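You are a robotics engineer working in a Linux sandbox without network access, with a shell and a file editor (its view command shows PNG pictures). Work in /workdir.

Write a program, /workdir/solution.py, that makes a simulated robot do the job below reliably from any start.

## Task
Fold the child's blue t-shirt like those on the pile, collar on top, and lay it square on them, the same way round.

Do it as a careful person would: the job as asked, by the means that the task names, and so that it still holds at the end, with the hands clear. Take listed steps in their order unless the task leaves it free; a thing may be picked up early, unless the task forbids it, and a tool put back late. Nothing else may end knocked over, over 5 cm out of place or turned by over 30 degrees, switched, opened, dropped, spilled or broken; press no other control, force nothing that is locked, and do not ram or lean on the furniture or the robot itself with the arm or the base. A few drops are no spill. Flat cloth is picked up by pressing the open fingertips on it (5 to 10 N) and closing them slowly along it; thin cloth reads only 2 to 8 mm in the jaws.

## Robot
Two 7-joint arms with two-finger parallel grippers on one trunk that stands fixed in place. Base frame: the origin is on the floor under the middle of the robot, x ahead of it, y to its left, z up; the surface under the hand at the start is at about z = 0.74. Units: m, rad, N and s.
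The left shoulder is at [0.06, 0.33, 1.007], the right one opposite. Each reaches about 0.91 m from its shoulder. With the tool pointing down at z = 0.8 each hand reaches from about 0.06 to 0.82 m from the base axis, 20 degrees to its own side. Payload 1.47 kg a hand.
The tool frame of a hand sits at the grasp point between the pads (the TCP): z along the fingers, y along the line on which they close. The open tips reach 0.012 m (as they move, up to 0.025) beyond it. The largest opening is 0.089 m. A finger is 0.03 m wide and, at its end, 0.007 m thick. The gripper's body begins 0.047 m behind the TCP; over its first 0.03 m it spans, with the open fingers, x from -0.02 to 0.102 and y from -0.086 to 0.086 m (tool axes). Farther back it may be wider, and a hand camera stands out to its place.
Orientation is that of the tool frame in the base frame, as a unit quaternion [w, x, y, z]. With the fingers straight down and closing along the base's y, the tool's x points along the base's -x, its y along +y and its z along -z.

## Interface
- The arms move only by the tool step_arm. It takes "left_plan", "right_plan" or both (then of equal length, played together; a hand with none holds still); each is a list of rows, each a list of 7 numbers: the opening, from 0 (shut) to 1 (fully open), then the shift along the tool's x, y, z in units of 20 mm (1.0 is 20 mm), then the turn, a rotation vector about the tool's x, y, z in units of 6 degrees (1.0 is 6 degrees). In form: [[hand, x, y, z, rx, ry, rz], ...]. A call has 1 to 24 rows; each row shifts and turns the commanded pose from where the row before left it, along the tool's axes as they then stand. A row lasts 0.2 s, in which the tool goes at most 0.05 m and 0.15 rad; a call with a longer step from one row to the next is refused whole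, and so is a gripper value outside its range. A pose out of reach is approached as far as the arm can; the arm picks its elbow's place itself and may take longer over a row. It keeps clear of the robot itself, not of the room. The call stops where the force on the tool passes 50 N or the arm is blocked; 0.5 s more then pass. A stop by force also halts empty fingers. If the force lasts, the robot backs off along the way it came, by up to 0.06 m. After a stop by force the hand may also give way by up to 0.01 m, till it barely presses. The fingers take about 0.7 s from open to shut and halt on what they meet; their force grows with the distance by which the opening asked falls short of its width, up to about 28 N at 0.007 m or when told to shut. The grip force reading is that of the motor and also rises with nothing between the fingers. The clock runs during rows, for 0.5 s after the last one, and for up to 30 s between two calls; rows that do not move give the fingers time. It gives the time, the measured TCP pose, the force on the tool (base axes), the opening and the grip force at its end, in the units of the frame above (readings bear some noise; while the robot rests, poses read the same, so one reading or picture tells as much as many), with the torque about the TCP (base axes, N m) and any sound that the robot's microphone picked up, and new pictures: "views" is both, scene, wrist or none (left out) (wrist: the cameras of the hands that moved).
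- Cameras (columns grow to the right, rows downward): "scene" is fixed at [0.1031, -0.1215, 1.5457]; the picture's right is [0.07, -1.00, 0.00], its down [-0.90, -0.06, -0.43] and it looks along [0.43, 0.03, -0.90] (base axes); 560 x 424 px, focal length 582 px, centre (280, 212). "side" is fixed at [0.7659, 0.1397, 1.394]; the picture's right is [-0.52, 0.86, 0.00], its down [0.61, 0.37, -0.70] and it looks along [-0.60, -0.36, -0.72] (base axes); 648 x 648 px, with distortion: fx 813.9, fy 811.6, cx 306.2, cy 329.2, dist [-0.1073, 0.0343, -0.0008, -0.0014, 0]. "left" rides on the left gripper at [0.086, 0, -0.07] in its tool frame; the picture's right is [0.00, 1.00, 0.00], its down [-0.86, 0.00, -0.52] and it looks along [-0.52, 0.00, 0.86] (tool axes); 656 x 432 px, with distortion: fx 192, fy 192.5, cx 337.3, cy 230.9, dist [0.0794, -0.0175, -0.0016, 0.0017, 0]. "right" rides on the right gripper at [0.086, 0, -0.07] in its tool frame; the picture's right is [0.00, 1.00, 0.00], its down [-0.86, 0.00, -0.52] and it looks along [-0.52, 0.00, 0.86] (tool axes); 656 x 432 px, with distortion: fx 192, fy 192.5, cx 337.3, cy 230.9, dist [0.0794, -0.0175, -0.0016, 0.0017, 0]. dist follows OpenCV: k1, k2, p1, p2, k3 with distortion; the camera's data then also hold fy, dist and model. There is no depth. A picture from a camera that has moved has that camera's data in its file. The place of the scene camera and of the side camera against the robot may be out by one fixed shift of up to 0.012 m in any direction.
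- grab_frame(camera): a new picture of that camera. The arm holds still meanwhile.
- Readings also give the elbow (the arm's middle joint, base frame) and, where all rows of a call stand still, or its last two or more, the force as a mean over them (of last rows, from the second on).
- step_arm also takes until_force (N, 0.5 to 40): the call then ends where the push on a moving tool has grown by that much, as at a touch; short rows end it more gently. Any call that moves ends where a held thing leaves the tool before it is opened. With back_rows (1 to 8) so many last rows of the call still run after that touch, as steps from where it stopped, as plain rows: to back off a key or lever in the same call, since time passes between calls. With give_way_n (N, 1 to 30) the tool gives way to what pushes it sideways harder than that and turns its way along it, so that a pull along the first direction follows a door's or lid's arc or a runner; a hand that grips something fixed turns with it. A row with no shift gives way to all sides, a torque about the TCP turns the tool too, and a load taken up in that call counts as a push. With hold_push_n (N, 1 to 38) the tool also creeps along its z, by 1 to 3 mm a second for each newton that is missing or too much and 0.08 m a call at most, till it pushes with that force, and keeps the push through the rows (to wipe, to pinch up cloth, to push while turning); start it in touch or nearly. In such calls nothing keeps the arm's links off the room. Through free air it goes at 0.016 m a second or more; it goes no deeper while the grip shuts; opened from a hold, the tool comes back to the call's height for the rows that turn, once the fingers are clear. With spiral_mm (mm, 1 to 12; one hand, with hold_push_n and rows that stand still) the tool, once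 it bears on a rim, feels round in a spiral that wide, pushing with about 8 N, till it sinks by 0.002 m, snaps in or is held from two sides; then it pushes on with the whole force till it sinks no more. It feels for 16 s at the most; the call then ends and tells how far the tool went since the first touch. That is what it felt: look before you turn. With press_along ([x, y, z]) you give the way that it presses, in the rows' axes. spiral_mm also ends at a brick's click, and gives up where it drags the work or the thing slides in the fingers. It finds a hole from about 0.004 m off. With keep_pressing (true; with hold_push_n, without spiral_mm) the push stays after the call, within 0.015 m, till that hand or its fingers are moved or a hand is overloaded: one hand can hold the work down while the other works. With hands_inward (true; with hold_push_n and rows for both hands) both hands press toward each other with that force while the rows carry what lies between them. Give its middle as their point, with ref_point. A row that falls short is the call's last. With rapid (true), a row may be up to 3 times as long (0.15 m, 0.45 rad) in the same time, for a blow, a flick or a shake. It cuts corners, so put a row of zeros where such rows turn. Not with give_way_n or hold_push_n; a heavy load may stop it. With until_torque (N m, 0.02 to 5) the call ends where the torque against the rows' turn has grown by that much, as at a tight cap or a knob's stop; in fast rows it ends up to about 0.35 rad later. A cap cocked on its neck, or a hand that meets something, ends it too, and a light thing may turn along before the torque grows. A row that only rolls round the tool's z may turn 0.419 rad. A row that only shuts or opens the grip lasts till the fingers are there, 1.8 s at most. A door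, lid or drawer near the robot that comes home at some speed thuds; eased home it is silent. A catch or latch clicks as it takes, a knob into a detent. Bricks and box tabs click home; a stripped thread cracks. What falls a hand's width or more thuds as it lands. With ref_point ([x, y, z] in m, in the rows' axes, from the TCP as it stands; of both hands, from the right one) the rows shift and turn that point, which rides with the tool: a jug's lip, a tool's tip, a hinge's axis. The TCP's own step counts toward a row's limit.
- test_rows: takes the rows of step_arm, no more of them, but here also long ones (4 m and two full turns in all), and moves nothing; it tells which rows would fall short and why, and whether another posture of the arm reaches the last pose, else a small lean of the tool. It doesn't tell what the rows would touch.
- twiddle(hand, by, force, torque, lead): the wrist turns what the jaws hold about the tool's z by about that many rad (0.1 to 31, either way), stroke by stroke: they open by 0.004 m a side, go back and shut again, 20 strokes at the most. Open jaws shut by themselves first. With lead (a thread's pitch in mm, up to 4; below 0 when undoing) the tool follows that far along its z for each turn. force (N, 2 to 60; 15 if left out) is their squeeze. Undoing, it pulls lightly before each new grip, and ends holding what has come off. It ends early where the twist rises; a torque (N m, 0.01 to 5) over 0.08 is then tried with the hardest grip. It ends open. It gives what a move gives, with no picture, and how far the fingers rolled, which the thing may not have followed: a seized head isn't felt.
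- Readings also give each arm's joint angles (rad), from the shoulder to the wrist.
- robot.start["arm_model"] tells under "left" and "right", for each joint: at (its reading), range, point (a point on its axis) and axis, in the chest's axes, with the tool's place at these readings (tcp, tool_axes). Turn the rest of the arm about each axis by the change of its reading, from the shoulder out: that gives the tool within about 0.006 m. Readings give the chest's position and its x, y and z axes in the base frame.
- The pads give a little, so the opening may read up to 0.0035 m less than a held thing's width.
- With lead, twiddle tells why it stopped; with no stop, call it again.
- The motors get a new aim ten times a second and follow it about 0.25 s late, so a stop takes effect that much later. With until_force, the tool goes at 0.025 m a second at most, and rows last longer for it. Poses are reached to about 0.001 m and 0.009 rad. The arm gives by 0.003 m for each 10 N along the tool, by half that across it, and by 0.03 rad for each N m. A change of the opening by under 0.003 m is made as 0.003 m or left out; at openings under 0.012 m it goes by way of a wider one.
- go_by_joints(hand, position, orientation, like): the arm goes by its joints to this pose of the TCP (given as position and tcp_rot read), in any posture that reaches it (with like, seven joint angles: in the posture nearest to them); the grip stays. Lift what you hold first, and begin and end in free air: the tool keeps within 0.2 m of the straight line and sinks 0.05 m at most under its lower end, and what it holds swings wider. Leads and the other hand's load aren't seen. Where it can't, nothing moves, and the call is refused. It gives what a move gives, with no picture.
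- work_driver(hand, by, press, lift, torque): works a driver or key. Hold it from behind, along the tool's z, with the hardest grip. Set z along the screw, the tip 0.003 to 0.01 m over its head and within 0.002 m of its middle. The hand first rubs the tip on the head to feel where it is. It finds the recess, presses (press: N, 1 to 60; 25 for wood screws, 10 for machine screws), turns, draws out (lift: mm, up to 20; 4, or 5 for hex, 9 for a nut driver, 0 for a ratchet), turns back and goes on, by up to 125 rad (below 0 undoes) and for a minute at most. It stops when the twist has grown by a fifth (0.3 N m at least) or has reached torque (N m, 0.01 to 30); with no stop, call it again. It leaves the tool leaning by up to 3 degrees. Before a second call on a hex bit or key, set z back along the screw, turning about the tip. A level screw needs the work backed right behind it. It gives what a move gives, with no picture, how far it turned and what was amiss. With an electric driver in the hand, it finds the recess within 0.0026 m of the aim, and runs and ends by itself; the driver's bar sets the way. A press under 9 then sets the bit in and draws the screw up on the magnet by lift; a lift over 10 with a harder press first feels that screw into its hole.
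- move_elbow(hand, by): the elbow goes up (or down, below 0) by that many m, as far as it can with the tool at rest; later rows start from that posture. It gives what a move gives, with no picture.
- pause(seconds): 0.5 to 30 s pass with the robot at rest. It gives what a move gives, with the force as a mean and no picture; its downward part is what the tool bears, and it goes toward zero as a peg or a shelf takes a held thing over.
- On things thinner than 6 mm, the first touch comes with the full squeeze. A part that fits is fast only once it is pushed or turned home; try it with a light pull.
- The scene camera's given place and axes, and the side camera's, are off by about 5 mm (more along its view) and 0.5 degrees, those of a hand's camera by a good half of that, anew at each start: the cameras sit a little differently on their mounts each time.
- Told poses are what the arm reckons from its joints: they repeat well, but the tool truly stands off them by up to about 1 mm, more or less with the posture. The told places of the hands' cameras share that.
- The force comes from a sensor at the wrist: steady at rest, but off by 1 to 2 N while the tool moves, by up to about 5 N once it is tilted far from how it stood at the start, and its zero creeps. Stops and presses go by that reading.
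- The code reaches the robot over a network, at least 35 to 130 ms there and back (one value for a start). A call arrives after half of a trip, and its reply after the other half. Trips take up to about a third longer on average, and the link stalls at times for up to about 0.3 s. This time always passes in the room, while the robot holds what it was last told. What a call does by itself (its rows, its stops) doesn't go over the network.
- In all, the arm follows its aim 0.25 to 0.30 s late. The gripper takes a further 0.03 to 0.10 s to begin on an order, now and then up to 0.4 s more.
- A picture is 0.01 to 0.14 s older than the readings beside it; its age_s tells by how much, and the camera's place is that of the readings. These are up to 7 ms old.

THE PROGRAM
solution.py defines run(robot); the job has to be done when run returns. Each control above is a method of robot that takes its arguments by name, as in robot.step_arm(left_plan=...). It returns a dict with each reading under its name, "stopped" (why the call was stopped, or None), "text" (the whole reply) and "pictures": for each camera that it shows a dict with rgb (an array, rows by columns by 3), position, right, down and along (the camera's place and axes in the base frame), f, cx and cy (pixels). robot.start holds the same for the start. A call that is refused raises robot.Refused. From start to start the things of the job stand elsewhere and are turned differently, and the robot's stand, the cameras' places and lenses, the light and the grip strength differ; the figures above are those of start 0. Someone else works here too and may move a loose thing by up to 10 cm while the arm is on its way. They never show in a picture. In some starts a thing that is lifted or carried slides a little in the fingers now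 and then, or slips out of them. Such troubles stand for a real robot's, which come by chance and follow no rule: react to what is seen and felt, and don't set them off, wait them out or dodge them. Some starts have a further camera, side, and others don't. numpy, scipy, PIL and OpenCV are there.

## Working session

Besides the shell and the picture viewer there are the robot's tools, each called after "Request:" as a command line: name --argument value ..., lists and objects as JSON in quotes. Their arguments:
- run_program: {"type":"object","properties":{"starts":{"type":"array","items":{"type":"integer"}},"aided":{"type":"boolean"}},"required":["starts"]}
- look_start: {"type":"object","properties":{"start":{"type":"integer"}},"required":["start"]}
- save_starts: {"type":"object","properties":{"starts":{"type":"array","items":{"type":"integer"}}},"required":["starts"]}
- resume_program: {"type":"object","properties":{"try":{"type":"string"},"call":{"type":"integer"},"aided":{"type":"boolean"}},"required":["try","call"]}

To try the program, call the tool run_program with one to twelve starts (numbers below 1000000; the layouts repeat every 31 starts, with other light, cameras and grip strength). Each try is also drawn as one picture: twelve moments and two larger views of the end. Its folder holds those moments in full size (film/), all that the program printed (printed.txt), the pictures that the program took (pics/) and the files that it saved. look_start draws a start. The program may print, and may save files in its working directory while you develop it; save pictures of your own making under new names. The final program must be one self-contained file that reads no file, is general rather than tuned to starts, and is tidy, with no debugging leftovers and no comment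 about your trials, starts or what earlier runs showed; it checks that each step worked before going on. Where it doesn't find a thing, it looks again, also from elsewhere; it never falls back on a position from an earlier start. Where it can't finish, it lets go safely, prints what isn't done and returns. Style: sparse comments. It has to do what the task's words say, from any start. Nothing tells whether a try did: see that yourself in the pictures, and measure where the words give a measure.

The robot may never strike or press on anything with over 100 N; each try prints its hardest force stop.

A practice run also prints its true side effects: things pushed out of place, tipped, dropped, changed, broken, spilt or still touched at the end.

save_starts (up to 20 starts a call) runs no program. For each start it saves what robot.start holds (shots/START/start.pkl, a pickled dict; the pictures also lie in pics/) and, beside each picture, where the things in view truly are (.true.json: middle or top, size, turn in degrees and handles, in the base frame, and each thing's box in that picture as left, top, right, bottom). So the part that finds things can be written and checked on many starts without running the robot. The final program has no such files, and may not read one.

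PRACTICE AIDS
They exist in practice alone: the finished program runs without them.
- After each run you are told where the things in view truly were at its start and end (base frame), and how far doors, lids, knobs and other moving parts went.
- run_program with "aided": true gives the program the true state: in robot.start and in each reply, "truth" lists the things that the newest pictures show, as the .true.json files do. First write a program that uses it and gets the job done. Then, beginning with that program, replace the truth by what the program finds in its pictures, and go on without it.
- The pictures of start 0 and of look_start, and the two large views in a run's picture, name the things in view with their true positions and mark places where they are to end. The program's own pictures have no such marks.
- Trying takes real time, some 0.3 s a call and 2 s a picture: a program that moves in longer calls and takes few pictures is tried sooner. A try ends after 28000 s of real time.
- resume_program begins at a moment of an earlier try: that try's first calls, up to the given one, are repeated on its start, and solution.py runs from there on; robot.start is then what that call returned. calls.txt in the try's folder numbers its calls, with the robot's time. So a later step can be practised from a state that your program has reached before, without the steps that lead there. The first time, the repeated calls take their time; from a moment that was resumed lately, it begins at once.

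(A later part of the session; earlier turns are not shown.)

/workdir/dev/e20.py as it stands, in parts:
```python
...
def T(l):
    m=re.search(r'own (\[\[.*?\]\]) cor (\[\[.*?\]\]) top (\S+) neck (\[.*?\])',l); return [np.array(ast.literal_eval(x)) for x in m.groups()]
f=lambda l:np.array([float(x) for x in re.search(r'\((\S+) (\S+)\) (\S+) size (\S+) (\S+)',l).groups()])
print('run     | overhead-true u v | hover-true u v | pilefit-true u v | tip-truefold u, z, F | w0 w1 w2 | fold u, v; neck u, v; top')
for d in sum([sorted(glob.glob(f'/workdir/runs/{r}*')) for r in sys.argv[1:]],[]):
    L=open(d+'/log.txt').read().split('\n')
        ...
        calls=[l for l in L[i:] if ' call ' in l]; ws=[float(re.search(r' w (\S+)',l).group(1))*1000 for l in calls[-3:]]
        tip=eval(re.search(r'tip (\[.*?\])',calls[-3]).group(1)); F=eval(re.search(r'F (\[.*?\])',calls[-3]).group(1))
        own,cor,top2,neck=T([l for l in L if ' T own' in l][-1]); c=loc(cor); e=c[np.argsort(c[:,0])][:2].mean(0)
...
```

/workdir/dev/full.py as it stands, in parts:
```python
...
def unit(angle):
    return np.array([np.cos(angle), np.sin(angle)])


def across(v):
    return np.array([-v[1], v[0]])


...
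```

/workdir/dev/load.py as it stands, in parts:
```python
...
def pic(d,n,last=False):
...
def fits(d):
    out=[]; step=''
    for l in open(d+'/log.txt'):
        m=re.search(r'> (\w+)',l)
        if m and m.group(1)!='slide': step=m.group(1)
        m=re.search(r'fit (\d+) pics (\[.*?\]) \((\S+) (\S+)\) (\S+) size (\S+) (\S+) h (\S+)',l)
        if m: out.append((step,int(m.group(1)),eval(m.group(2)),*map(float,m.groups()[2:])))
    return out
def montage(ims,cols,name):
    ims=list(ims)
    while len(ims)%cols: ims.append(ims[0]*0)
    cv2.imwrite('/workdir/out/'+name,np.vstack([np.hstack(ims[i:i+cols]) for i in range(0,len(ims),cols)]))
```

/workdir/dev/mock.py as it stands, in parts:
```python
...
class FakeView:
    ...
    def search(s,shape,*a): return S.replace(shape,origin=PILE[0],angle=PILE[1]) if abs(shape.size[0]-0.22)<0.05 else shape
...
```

View /workdir/out/m.png

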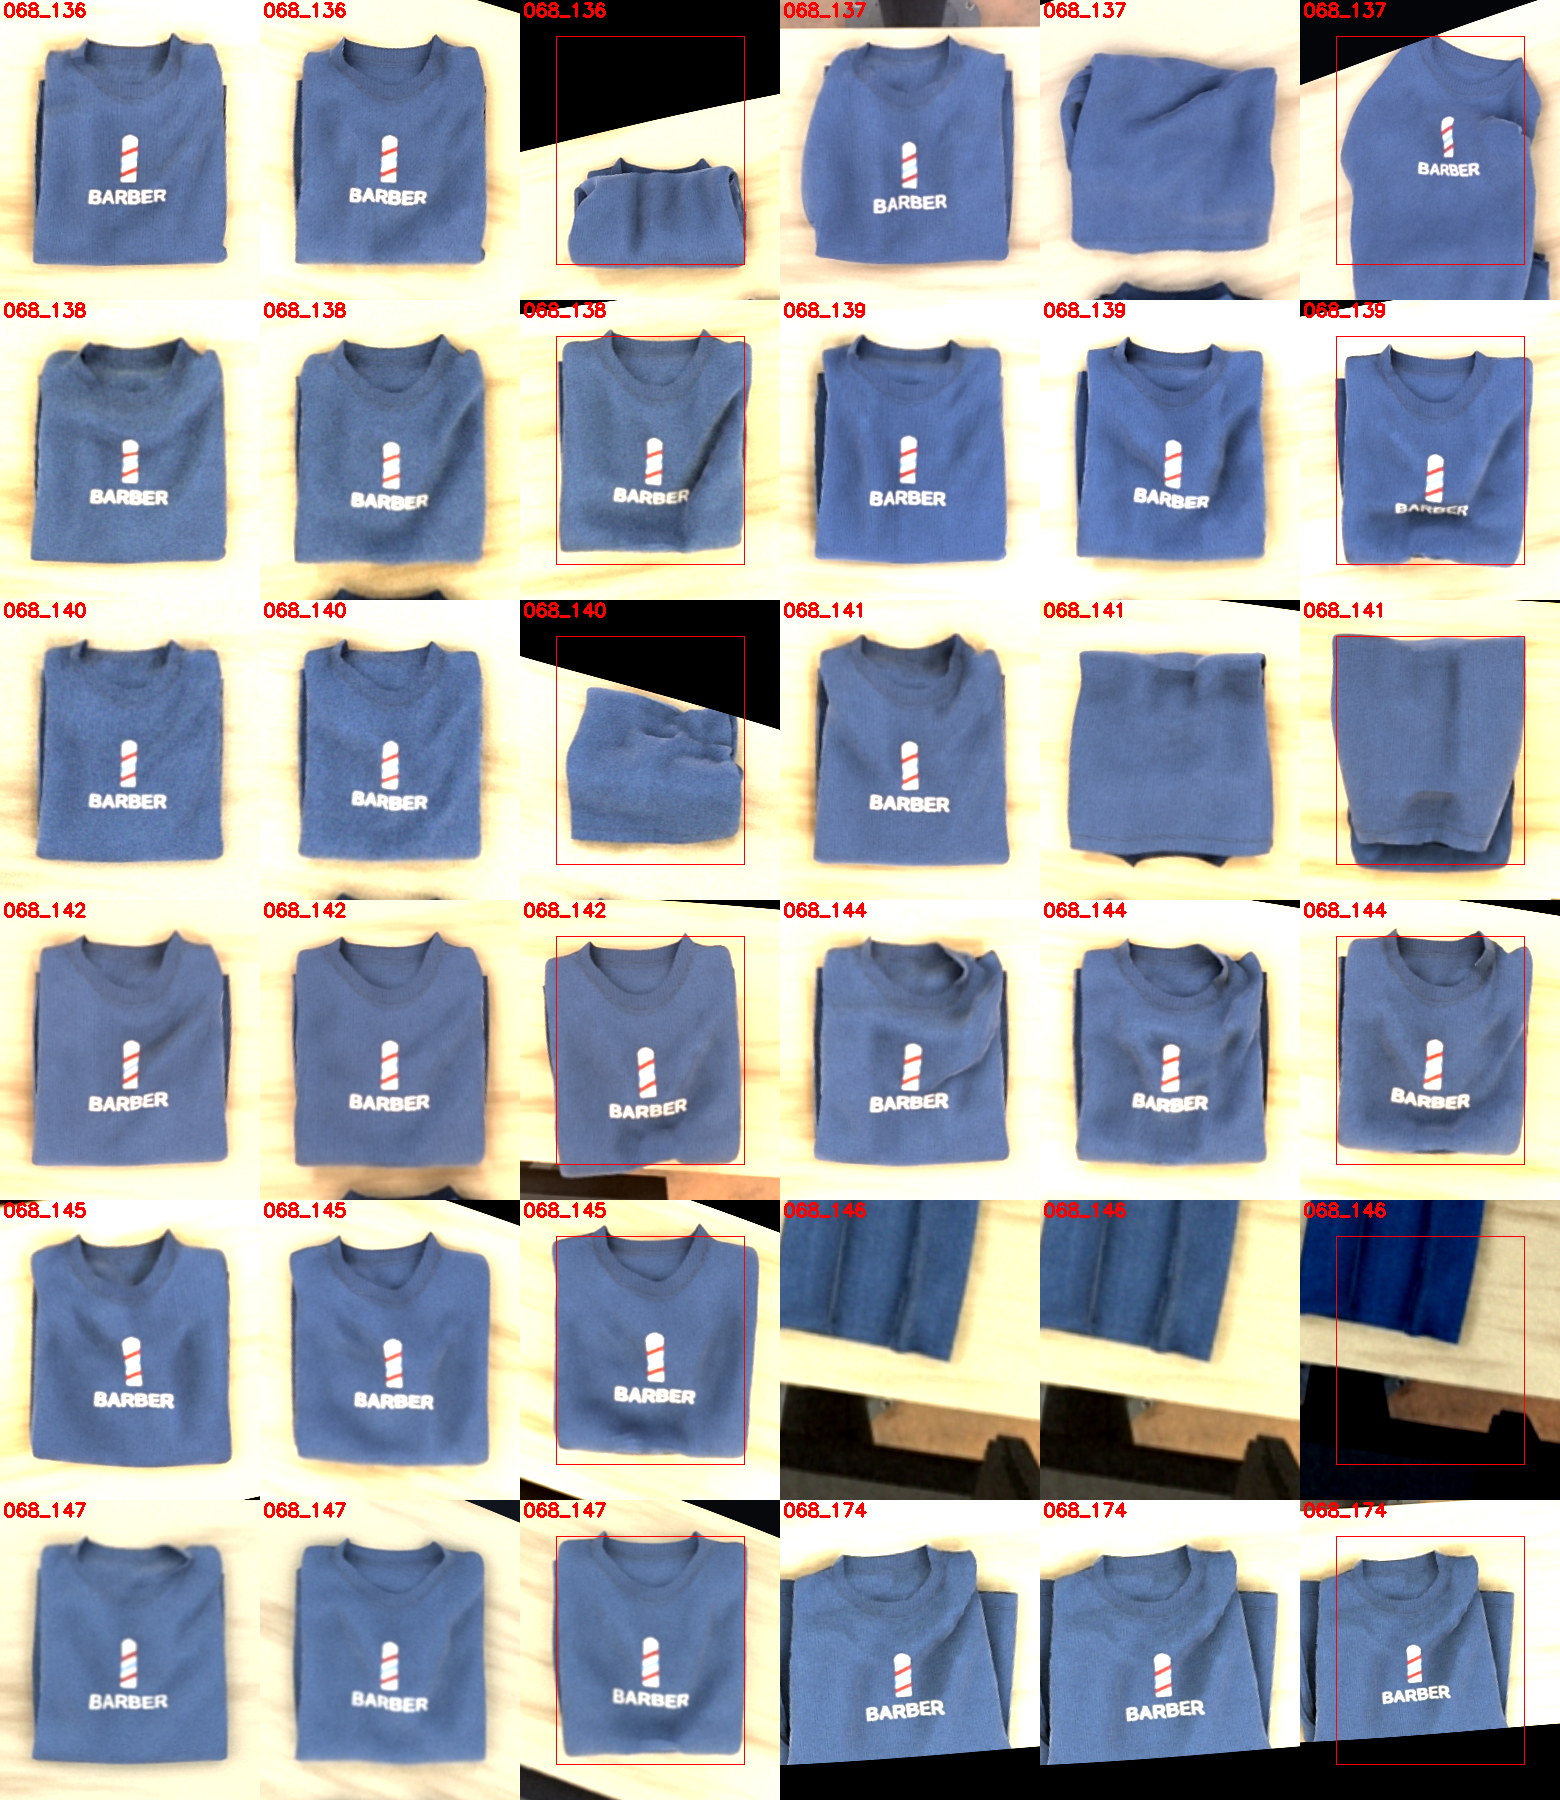

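```bash
cd /workdir; sed -n '/> fold_side left/,/> set_behind/p' runs/068_start137/log.txt | cut -c1-210; cd dev; python e19.py 068; python - <<'E'
from load import *
d='/workdir/runs/068_start137'
F=[f for f in fits(d)]
k=[i for i,f in enumerate(F) if f[0]=='fold_across']
ns=F[k[0]-1][2]+[n for i in k for n in F[i][2]]
print(ns)
ns=ns[:2]+ns[-8:-2]+[ns[-1]]
ims=[np.uint8(255*(pic(d,n)['rgb'][...,::-1]/255.)**0.75) for n in ns[:6]+ns[6:8]+ns[-1:]]
montage(ims[:2]+ims[4:],2,'m.png')
E
```

```text
  42.4 > fold_side left
  44.5    elbows [[0.0, -0.4, 0.2, 2.1, 0.0, 1.2, 0.2], [0.3, -0.3, 0.1, 2.0, -0.1, 1.2, 0.5]] [[0.0, -0.4, 0.2, 2.1, 0.0, 1.2, 0.2], [0.1, -0.3, 0.4, 2.0, 0.0, 1.2, 0.4]]
  44.5 > slide
  49.3    inplace pic 15 (0.307 0.186) -9.3 size 0.440 0.356 h 0.742 [0.0, 0.23, 0.23, 0.29, 0.27]
  53.7       call 34 l tip [0.624, 0.133, 0.731] F [-1.8, 1.4, 7.4] w 0.0892 j3 0.2 r tip [0.386, 0.173, 0.729] F [-1.3, -1.1, 6.9] w 0.0892 j3 0.4 
  55.7       call 35 l tip [0.627, -0.0, 0.732] F [-1.0, 1.8, 6.2] w 0.0892 j3 0.2 r tip [0.388, 0.002, 0.729] F [0.0, 2.2, 6.7] w 0.0896 j3 0.5 
  62.3    fit 11 pics [16, 17] (0.304 0.008) -0.5 size 0.443 0.339 h 0.742 mis [0.098, 0.002, 0.0] 
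  62.3   shirt (0.306 0.004) -0.5 size 0.440 0.356 h 0.742
  62.3      T own [[0.305, -0.032], [0.307, 0.166], [0.653, 0.247], [0.635, 0.057]] cor [[0.307, 0.166], [0.303, -0.093], [0.731, -0.087], [0.653, 0.247]] top 0.76 neck [0.735, -0.006, 0.742]
  62.3    elbows [[0.0, -0.4, 0.2, 2.1, 0.0, 1.2, 0.2], [0.3, -0.3, 0.2, 2.0, -0.0, 1.2, 0.5]] [[0.0, -0.4, 0.2, 2.1, 0.0, 1.2, 0.2], [0.3, -0.3, 0.2, 2.0, -0.0, 1.2, 0.5]]
  67.0    fit 12 pics [18] (0.313 0.001) -0.5 size 0.440 0.356 h 0.742 mis [0.041, 0.001, 0.0] 
  67.0    fit 13 pics [19] (0.302 0.006) -0.5 size 0.440 0.356 h 0.742 mis [0.025, 0.0, 0.0] 
  70.4       call 44 l tip [0.657, 0.242, 0.742] F [-0.9, -0.1, 3.0] w 0.0388 j3 0.1 r tip [0.321, 0.162, 0.742] F [-0.6, -0.7, 2.6] w 0.0356 j3 0.5 
  71.8       call 45 l tip [0.657, 0.242, 0.742] F [-2.3, 0.9, 6.4] w 0.0388 j3 0.1 r tip [0.321, 0.163, 0.741] F [-0.9, 0.3, 6.0] w 0.0360 j3 0.5 
  71.8    fit 14 pics [20] (0.313 0.001) -0.5 size 0.440 0.356 h 0.742 mis [0.05, 0.0, 0.0] 
  71.8    fit 15 pics [21] (0.302 0.006) -0.5 size 0.440 0.356 h 0.742 mis [0.016, 0.002, 0.001] 
  75.1       call 48 l tip [0.654, 0.224, 0.741] F [-0.3, 1.5, 5.6] w 0.0020 j3 0.1 r tip [0.322, 0.148, 0.742] F [0.1, 1.6, 5.5] w 0.0036 j3 0.5 
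  76.2       call 49 l tip [0.653, 0.21, 0.795] F [0.1, -0.2, 0.0] w 0.0020 j3 0.1 r tip [0.322, 0.141, 0.763] F [-0.1, 0.2, -0.1] w 0.0032 j3 0.5 
  79.0       call 50 l tip [0.653, -0.024, 0.753] F [-0.2, 0.6, 1.0] w 0.0020 j3 0.1 r tip [0.322, 0.061, 0.752] F [0.0, 0.1, 0.5] w 0.0032 j3 0.5 
  86.2    fit 16 pics [22, 23] (0.298 0.009) -0.3 size 0.448 0.180 h 0.742 mis [0.086, 0.004, 0.0] 
  86.2   shirt (0.302 0.009) -0.3 size 0.440 0.186 h 0.742
  86.2      T own [[0.303, -0.03], [0.31, 0.04], [0.644, -0.038], [0.634, 0.051]] cor [[0.304, 0.098], [0.3, -0.091], [0.73, -0.087], [0.726, 0.092]] top 0.762 neck [0.735, -0.006, 0.742]
  86.2 > fold_across
  88.9    elbows [[0.3, -0.4, -0.0, 2.1, -0.1, 1.2, 0.3], [0.1, -0.3, 0.3, 2.0, -0.0, 1.2, 0.4]] [[-0.1, -0.4, 0.3, 2.1, 0.1, 1.2, 0.1], [0.1, -0.3, 0.3, 2.0, -0.0, 1.2, 0.4]]
  88.9 > slide
  92.8    inplace pic 25 (0.302 0.009) -0.3 size 0.440 0.186 h 0.742 [0.0, 0.14, 0.16, 0.37, 0.35]
  96.3       call 60 l tip [0.622, 0.007, 0.733] F [-1.4, 1.3, 6.1] w 0.0892 j3 0.4 r tip [0.384, 0.009, 0.73] F [-1.3, -1.3, 6.8] w 0.0892 j3 0.6 
  97.7       call 61 l tip [0.548, -0.0, 0.733] F [0.1, 0.2, 6.2] w 0.0896 j3 0.4 r tip [0.307, 0.001, 0.729] F [2.8, 0.5, 5.1] w 0.0896 j3 0.6 
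 103.1    fit 17 pics [26, 27] (0.224 0.002) -0.1 size 0.446 0.180 h 0.742 mis [0.076, 0.004, 0.0] 
 103.1   shirt (0.227 0.002) -0.1 size 0.440 0.186 h 0.742
 103.1      T own [[0.226, -0.039], [0.234, 0.035], [0.567, -0.047], [0.558, 0.045]] cor [[0.231, 0.089], [0.229, -0.098], [0.655, -0.093], [0.651, 0.086]] top 0.763 neck [0.659, -0.012, 0.742]
 104.9    elbows [[-0.0, -0.4, 0.3, 2.1, 0.1, 1.2, 0.3], [0.3, -0.3, 0.0, 2.1, -0.1, 1.2, 0.4]] [[-0.0, -0.4, 0.3, 2.1, 0.1, 1.2, 0.3], [-0.0, -0.4, 0.3, 2.1, 0.0, 1.2, 0.3]]
 110.8    fit 18 pics [28] (0.226 -0.007) -0.1 size 0.440 0.186 h 0.742 mis [0.048, 0.0, 0.0] 
 110.8    fit 19 pics [29] (0.242 0.003) -0.1 size 0.440 0.186 h 0.742 mis [0.06, 0.014, 0.001] 
 114.8       call 71 l tip [0.641, 0.062, 0.742] F [-0.4, 0.6, 4.7] w 0.0460 j3 0.4 r tip [0.656, -0.067, 0.742] F [0.1, -0.9, 5.3] w 0.0464 j3 0.3 
 114.8    fit 20 pics [30] (0.226 -0.007) -0.1 size 0.440 0.186 h 0.742 mis [0.066, 0.003, 0.0] 
 114.8    fit 21 pics [31] (0.242 0.003) -0.1 size 0.440 0.186 h 0.742 mis [0.08, 0.01, 0.0] 
 118.0       call 74 l tip [0.621, 0.062, 0.744] F [1.4, -0.2, 5.3] w 0.0080 j3 0.4 r tip [0.635, -0.066, 0.744] F [1.2, 0.8, 5.4] w 0.0068 j3 0.3 
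 119.2       call 75 l tip [0.691, 0.062, 0.754] F [-0.4, -0.7, 0.1] w 0.0072 j3 0.3 r tip [0.705, -0.067, 0.753] F [-0.7, 0.4, -0.1] w 0.0028 j3 0.3 
 122.7       call 76 l tip [0.502, 0.062, 0.95] F [0.6, 0.0, 0.8] w 0.0068 j3 0.5 r tip [0.502, -0.065, 0.963] F [-0.4, 0.6, -0.2] w 0.0028 j3 0.4 
 122.7    fit 22 pics [32, 33] (0.299 0.006) -0.8 size 0.440 0.189 h 0.742 mis [0.104, 0.016, 0.0] 
 126.5       call 79 l tip [0.309, 0.069, 0.756] F [-0.8, -0.7, 1.6] w 0.0068 j3 0.7 r tip [0.29, -0.058, 0.756] F [0.4, 0.4, 1.5] w 0.0028 j3 0.7 
 138.5    fit 23 pics [34] (0.521 -0.280) -16.0 size 0.218 0.180 h 0.768 mis [0.059, 0.005, 0.0] 
 138.5   pile (0.521 -0.280) -16.0 size 0.218 0.180 h 0.768
 138.5      T own [[0.294, -0.034], [0.302, 0.044], [0.342, -0.038], [0.451, -0.02]] cor [[0.282, 0.091], [0.292, -0.089], [0.476, -0.096], [0.488, 0.092]] top 0.793 neck [0.272, -0.003, 0.742]
 141.5    fit 24 pics [35] (0.377 0.004) 179.7 size 0.219 0.203 h 0.755 mis [0.142, 0.051, 0.015] 
 141.5   packet (0.377 0.004) 179.7 size 0.219 0.203 h 0.755
 141.5      T own [[0.294, -0.034], [0.302, 0.044], [0.342, -0.038], [0.451, -0.02]] cor [[0.282, 0.091], [0.292, -0.089], [0.476, -0.096], [0.488, 0.092]] top 0.793 neck [0.272, -0.003, 0.742]
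 141.5 > set_behind_pile
068_start136 strip L [338, -45] R [332, 44] top 0.763  packet L [30, -37] R [17, 50] top 0.773 W 189
068_start137 strip L [340, -48] R [331, 44] top 0.763  packet L [35, -42] R [-74, -24] top 0.793 W 203
068_start138 strip L [338, -50] R [337, 46] top 0.761  packet L [30, -26] R [20, 53] top 0.776 W 189
068_start139 strip L [343, -46] R [341, 44] top 0.762  packet L [28, -37] R [20, 47] top 0.773 W 188
068_start140 strip L [345, -52] R [333, 50] top 0.760  packet L [29, -38] R [8, 55] top 0.774 W 182
068_start141 strip L [339, -53] R [334, 49] top 0.764  packet L [26, -48] R [15, 53] top 0.774 W 188
068_start142 strip L [342, -47] R [337, 42] top 0.764  packet L [28, -49] R [16, 49] top 0.772 W 193
068_start144 strip L [346, -47] R [340, 39] top 0.774  packet L [38, -50] R [25, 37] top 0.777 W 191
068_start145 strip L [335, -43] R [329, 41] top 0.764  packet L [45, -28] R [25, 39] top 0.776 W 196
068_start146 -
068_start147 strip L [339, -56] R [339, 44] top 0.762  packet L [29, -35] R [19, 46] top 0.774 W 190
068_start174 -
[22, 23, 26, 27, 28, 29, 30, 31, 32, 33, 34, 35]
```

View /workdir/out/m.png

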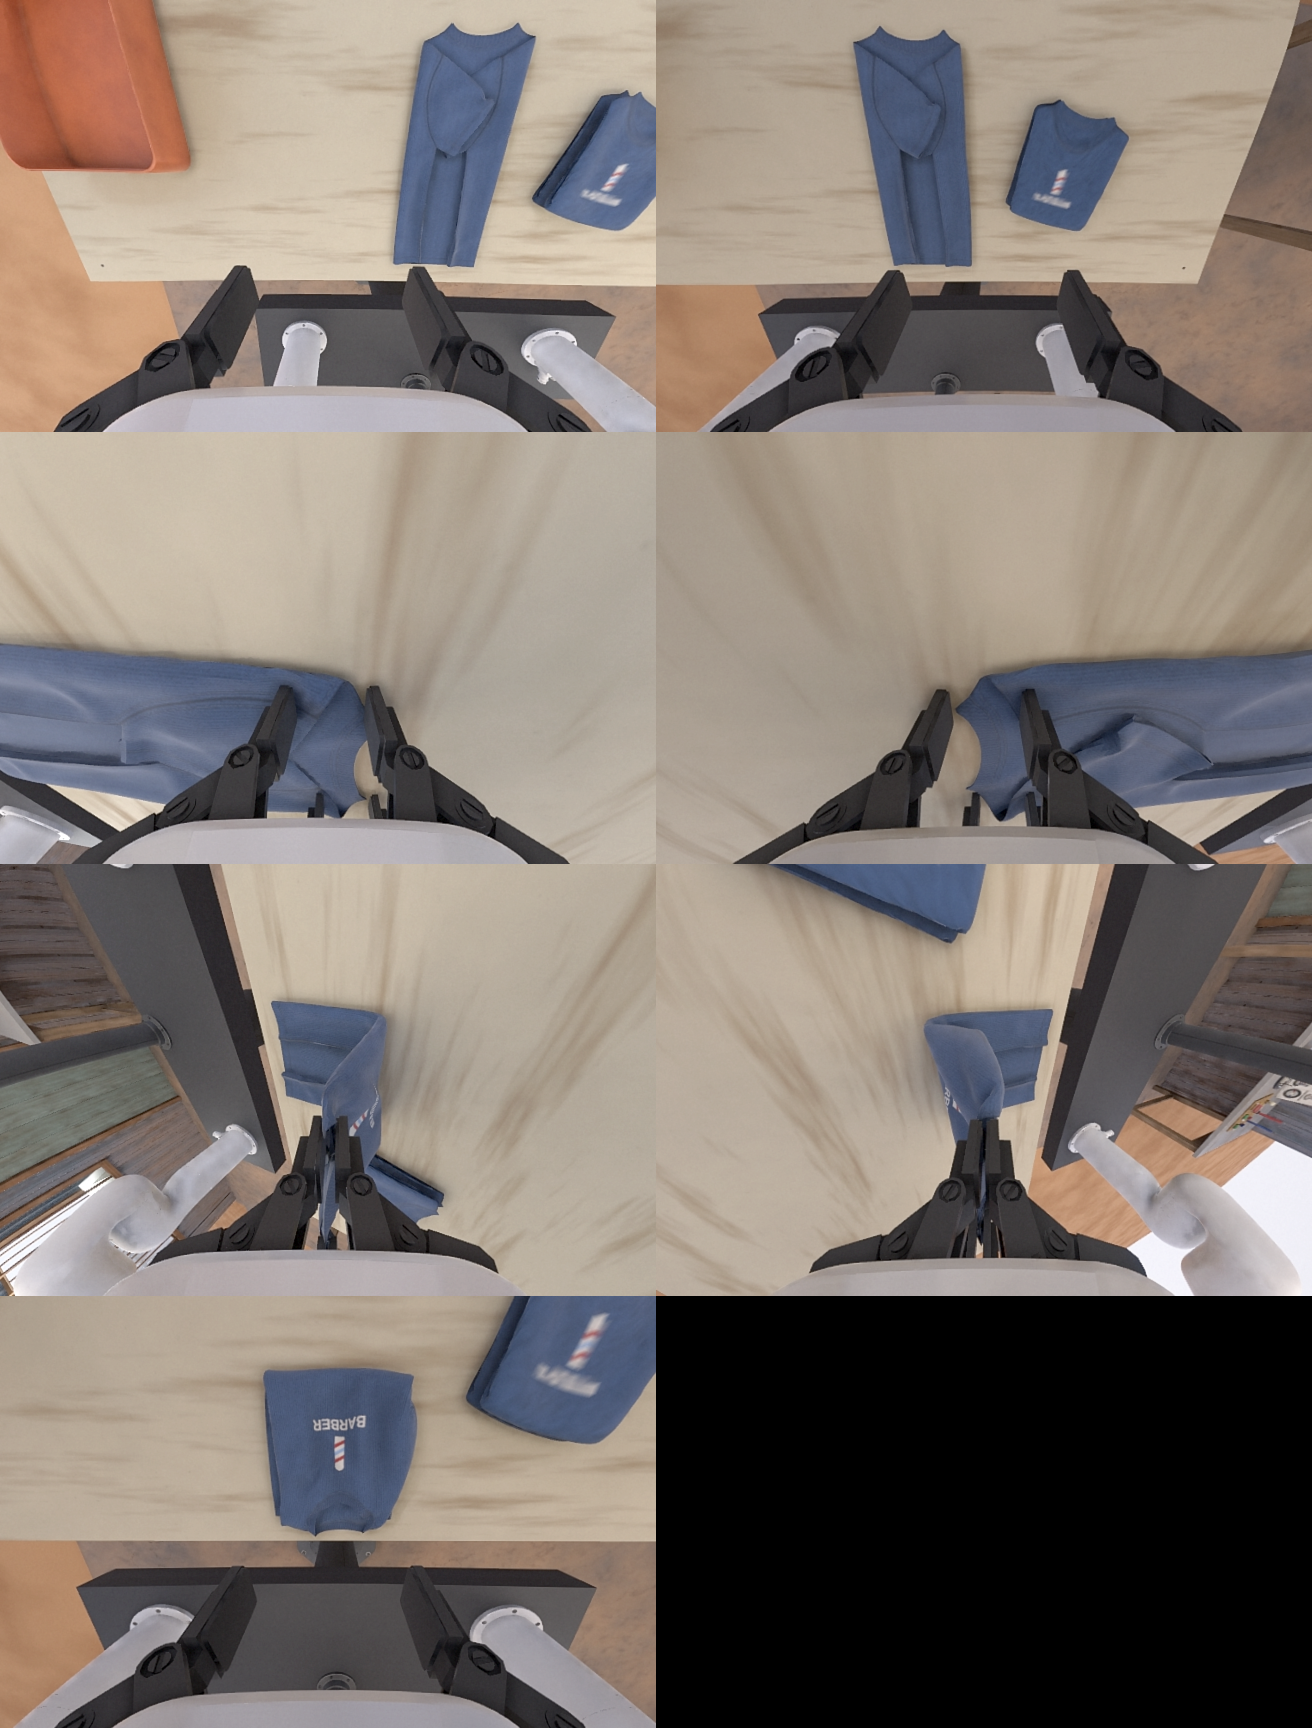

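```bash
cd /workdir/dev; cat > e21.py <<'E'
from load import *
import ast
def T(l):
    m=re.search(r'own (\[\[.*?\]\]) cor (\[\[.*?\]\]) top (\S+) neck (\[.*?\])',l); return [np.array(ast.literal_eval(x)) for x in m.groups()]
f=lambda l:np.array([float(x) for x in re.search(r'\((\S+) (\S+)\) (\S+) size (\S+) (\S+)',l).groups()])
E=[];B=[]
for d in sum([sorted(glob.glob(f'/workdir/runs/{r}*')) for r in sys.argv[1:]],[]):
    L=open(d+'/log.txt').read().split('\n')
    try:
        i=[i for i,l in enumerate(L) if '> fold_across' in l][0]
        j=[k for k,l in enumerate(L) if k>i and ' call ' in l and 'w 0.00' in l][0]
        own,cor,top,neck=T([l for l in L[:j] if ' T own' in l][-1])
        wide=f([l for l in L[:j] if '  shirt (' in l][-1]); hv=[f(l) for l in L[:j] if ' fit ' in l][-4:-2]
        u=S.unit(wide[2]*S.DEG); R=np.array([u,S.across(u)])
        err=[1000*(x[:2]+0.426*u-neck[:2])@R.T for x in [wide]+hv]
        E.append(np.ravel(err))
        if 'INJECT' in L[j+1]: continue
        tips=[np.array(eval(t))[:2] for t in re.findall(r'tip (\[.*?\])',L[j])]
        ws=[[float(x)*1000 for x in re.findall(r' w (\S+)',l)] for l in L[j:j+3]]
        for h in (0,1):
            p=1000*(tips[h]-neck[:2])@R.T
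            B.append((d.split('/')[-1].replace('start','')+'lr'[h],-p[0],abs(p[1]),ws[0][h],ws[1][h],ws[2][h] if ws[2] else 0))
    except Exception as e: pass
E=np.array(E); print(len(E),'wide u v, left u v, right u v'); print(E.mean(0).round(1)); print(E.std(0).round(1))
for name,w in (('l+r',[0,.5,.5]),('all',[1/3]*3),('wide half',[.5,.25,.25])):
    x=sum(E[:,2*k:2*k+2]*w[k] for k in range(3)); print(name,x.mean(0).round(1),x.std(0).round(1),np.abs(x-x.mean(0)).max(0).round(1))
B.sort(key=lambda b:b[1]); A=np.array([b[1:] for b in B])
for k in range(0,len(B),len(B)//10): x=A[k:k+len(B)//10]; print('bite %.0f-%.0f'%(x[0,0],x[-1,0]),'v %.0f'%x[:,1].mean(),'w',x[:,2:].mean(0).round(1),'min',x[:,2:].min(0),'n<3.8:',(x[:,4]<3.8).sum(),'n>5.5',(x[:,4]>5.5).sum(),len(x))
print([ (b[0],round(b[1]),round(b[2]),b[5]) for b in B if b[5]<3.4])
E
python e21.py 043 056 057 066 067 068
```

```text
70 wide u v, left u v, right u v
[-3.6  4.2 -2.7  0.5 -0.6  4.2]
[3.1 4.3 3.9 4.2 3.9 3.7]
l+r [-1.7  2.4] [3.  3.3] [9.7 9.7]
all [-2.3  3. ] [2.8 3.5] [9.9 9.3]
wide half [-2.6  3.3] [2.8 3.6] [10.   9.1]
bite 22-28 v 63 w [6.5 4.8 4.2] min [3.1 2.8 2.8] n<3.8: 6 n>5.5 2 13
bite 28-30 v 62 w [6.6 4.6 4.1] min [4.8 3.6 0. ] n<3.8: 3 n>5.5 1 13
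bite 30-31 v 63 w [6.  4.8 4.5] min [4.  3.6 3.6] n<3.8: 3 n>5.5 1 13
bite 31-32 v 66 w [6.3 4.5 4.3] min [4.  3.7 3.7] n<3.8: 2 n>5.5 2 13
bite 32-33 v 67 w [6.3 4.4 4.3] min [3.8 3.5 3.5] n<3.8: 4 n>5.5 2 13
bite 33-34 v 67 w [6.7 4.9 4.5] min [3.6 3.5 3.5] n<3.8: 3 n>5.5 2 13
bite 34-34 v 68 w [6.6 5.1 4.5] min [4.4 3.5 0. ] n<3.8: 3 n>5.5 4 13
bite 35-35 v 69 w [6.2 5.2 5.2] min [4.  3.6 3.6] n<3.8: 2 n>5.5 7 13
bite 35-36 v 68 w [6.7 5.3 5. ] min [4.  3.5 3.6] n<3.8: 1 n>5.5 4 13
bite 36-38 v 71 w [6.7 5.9 5.5] min [4.7 3.9 3.9] n<3.8: 0 n>5.5 7 13
bite 38-42 v 72 w [6.9 6.  5.4] min [6.4 3.7 3.7] n<3.8: 1 n>5.5 3 6
[('068_137r', 24, 54, 2.8), ('067_135r', 28, 61, 3.1), ('067_126l', 30, 64, 0), ('067_126r', 34, 70, 0)]
```

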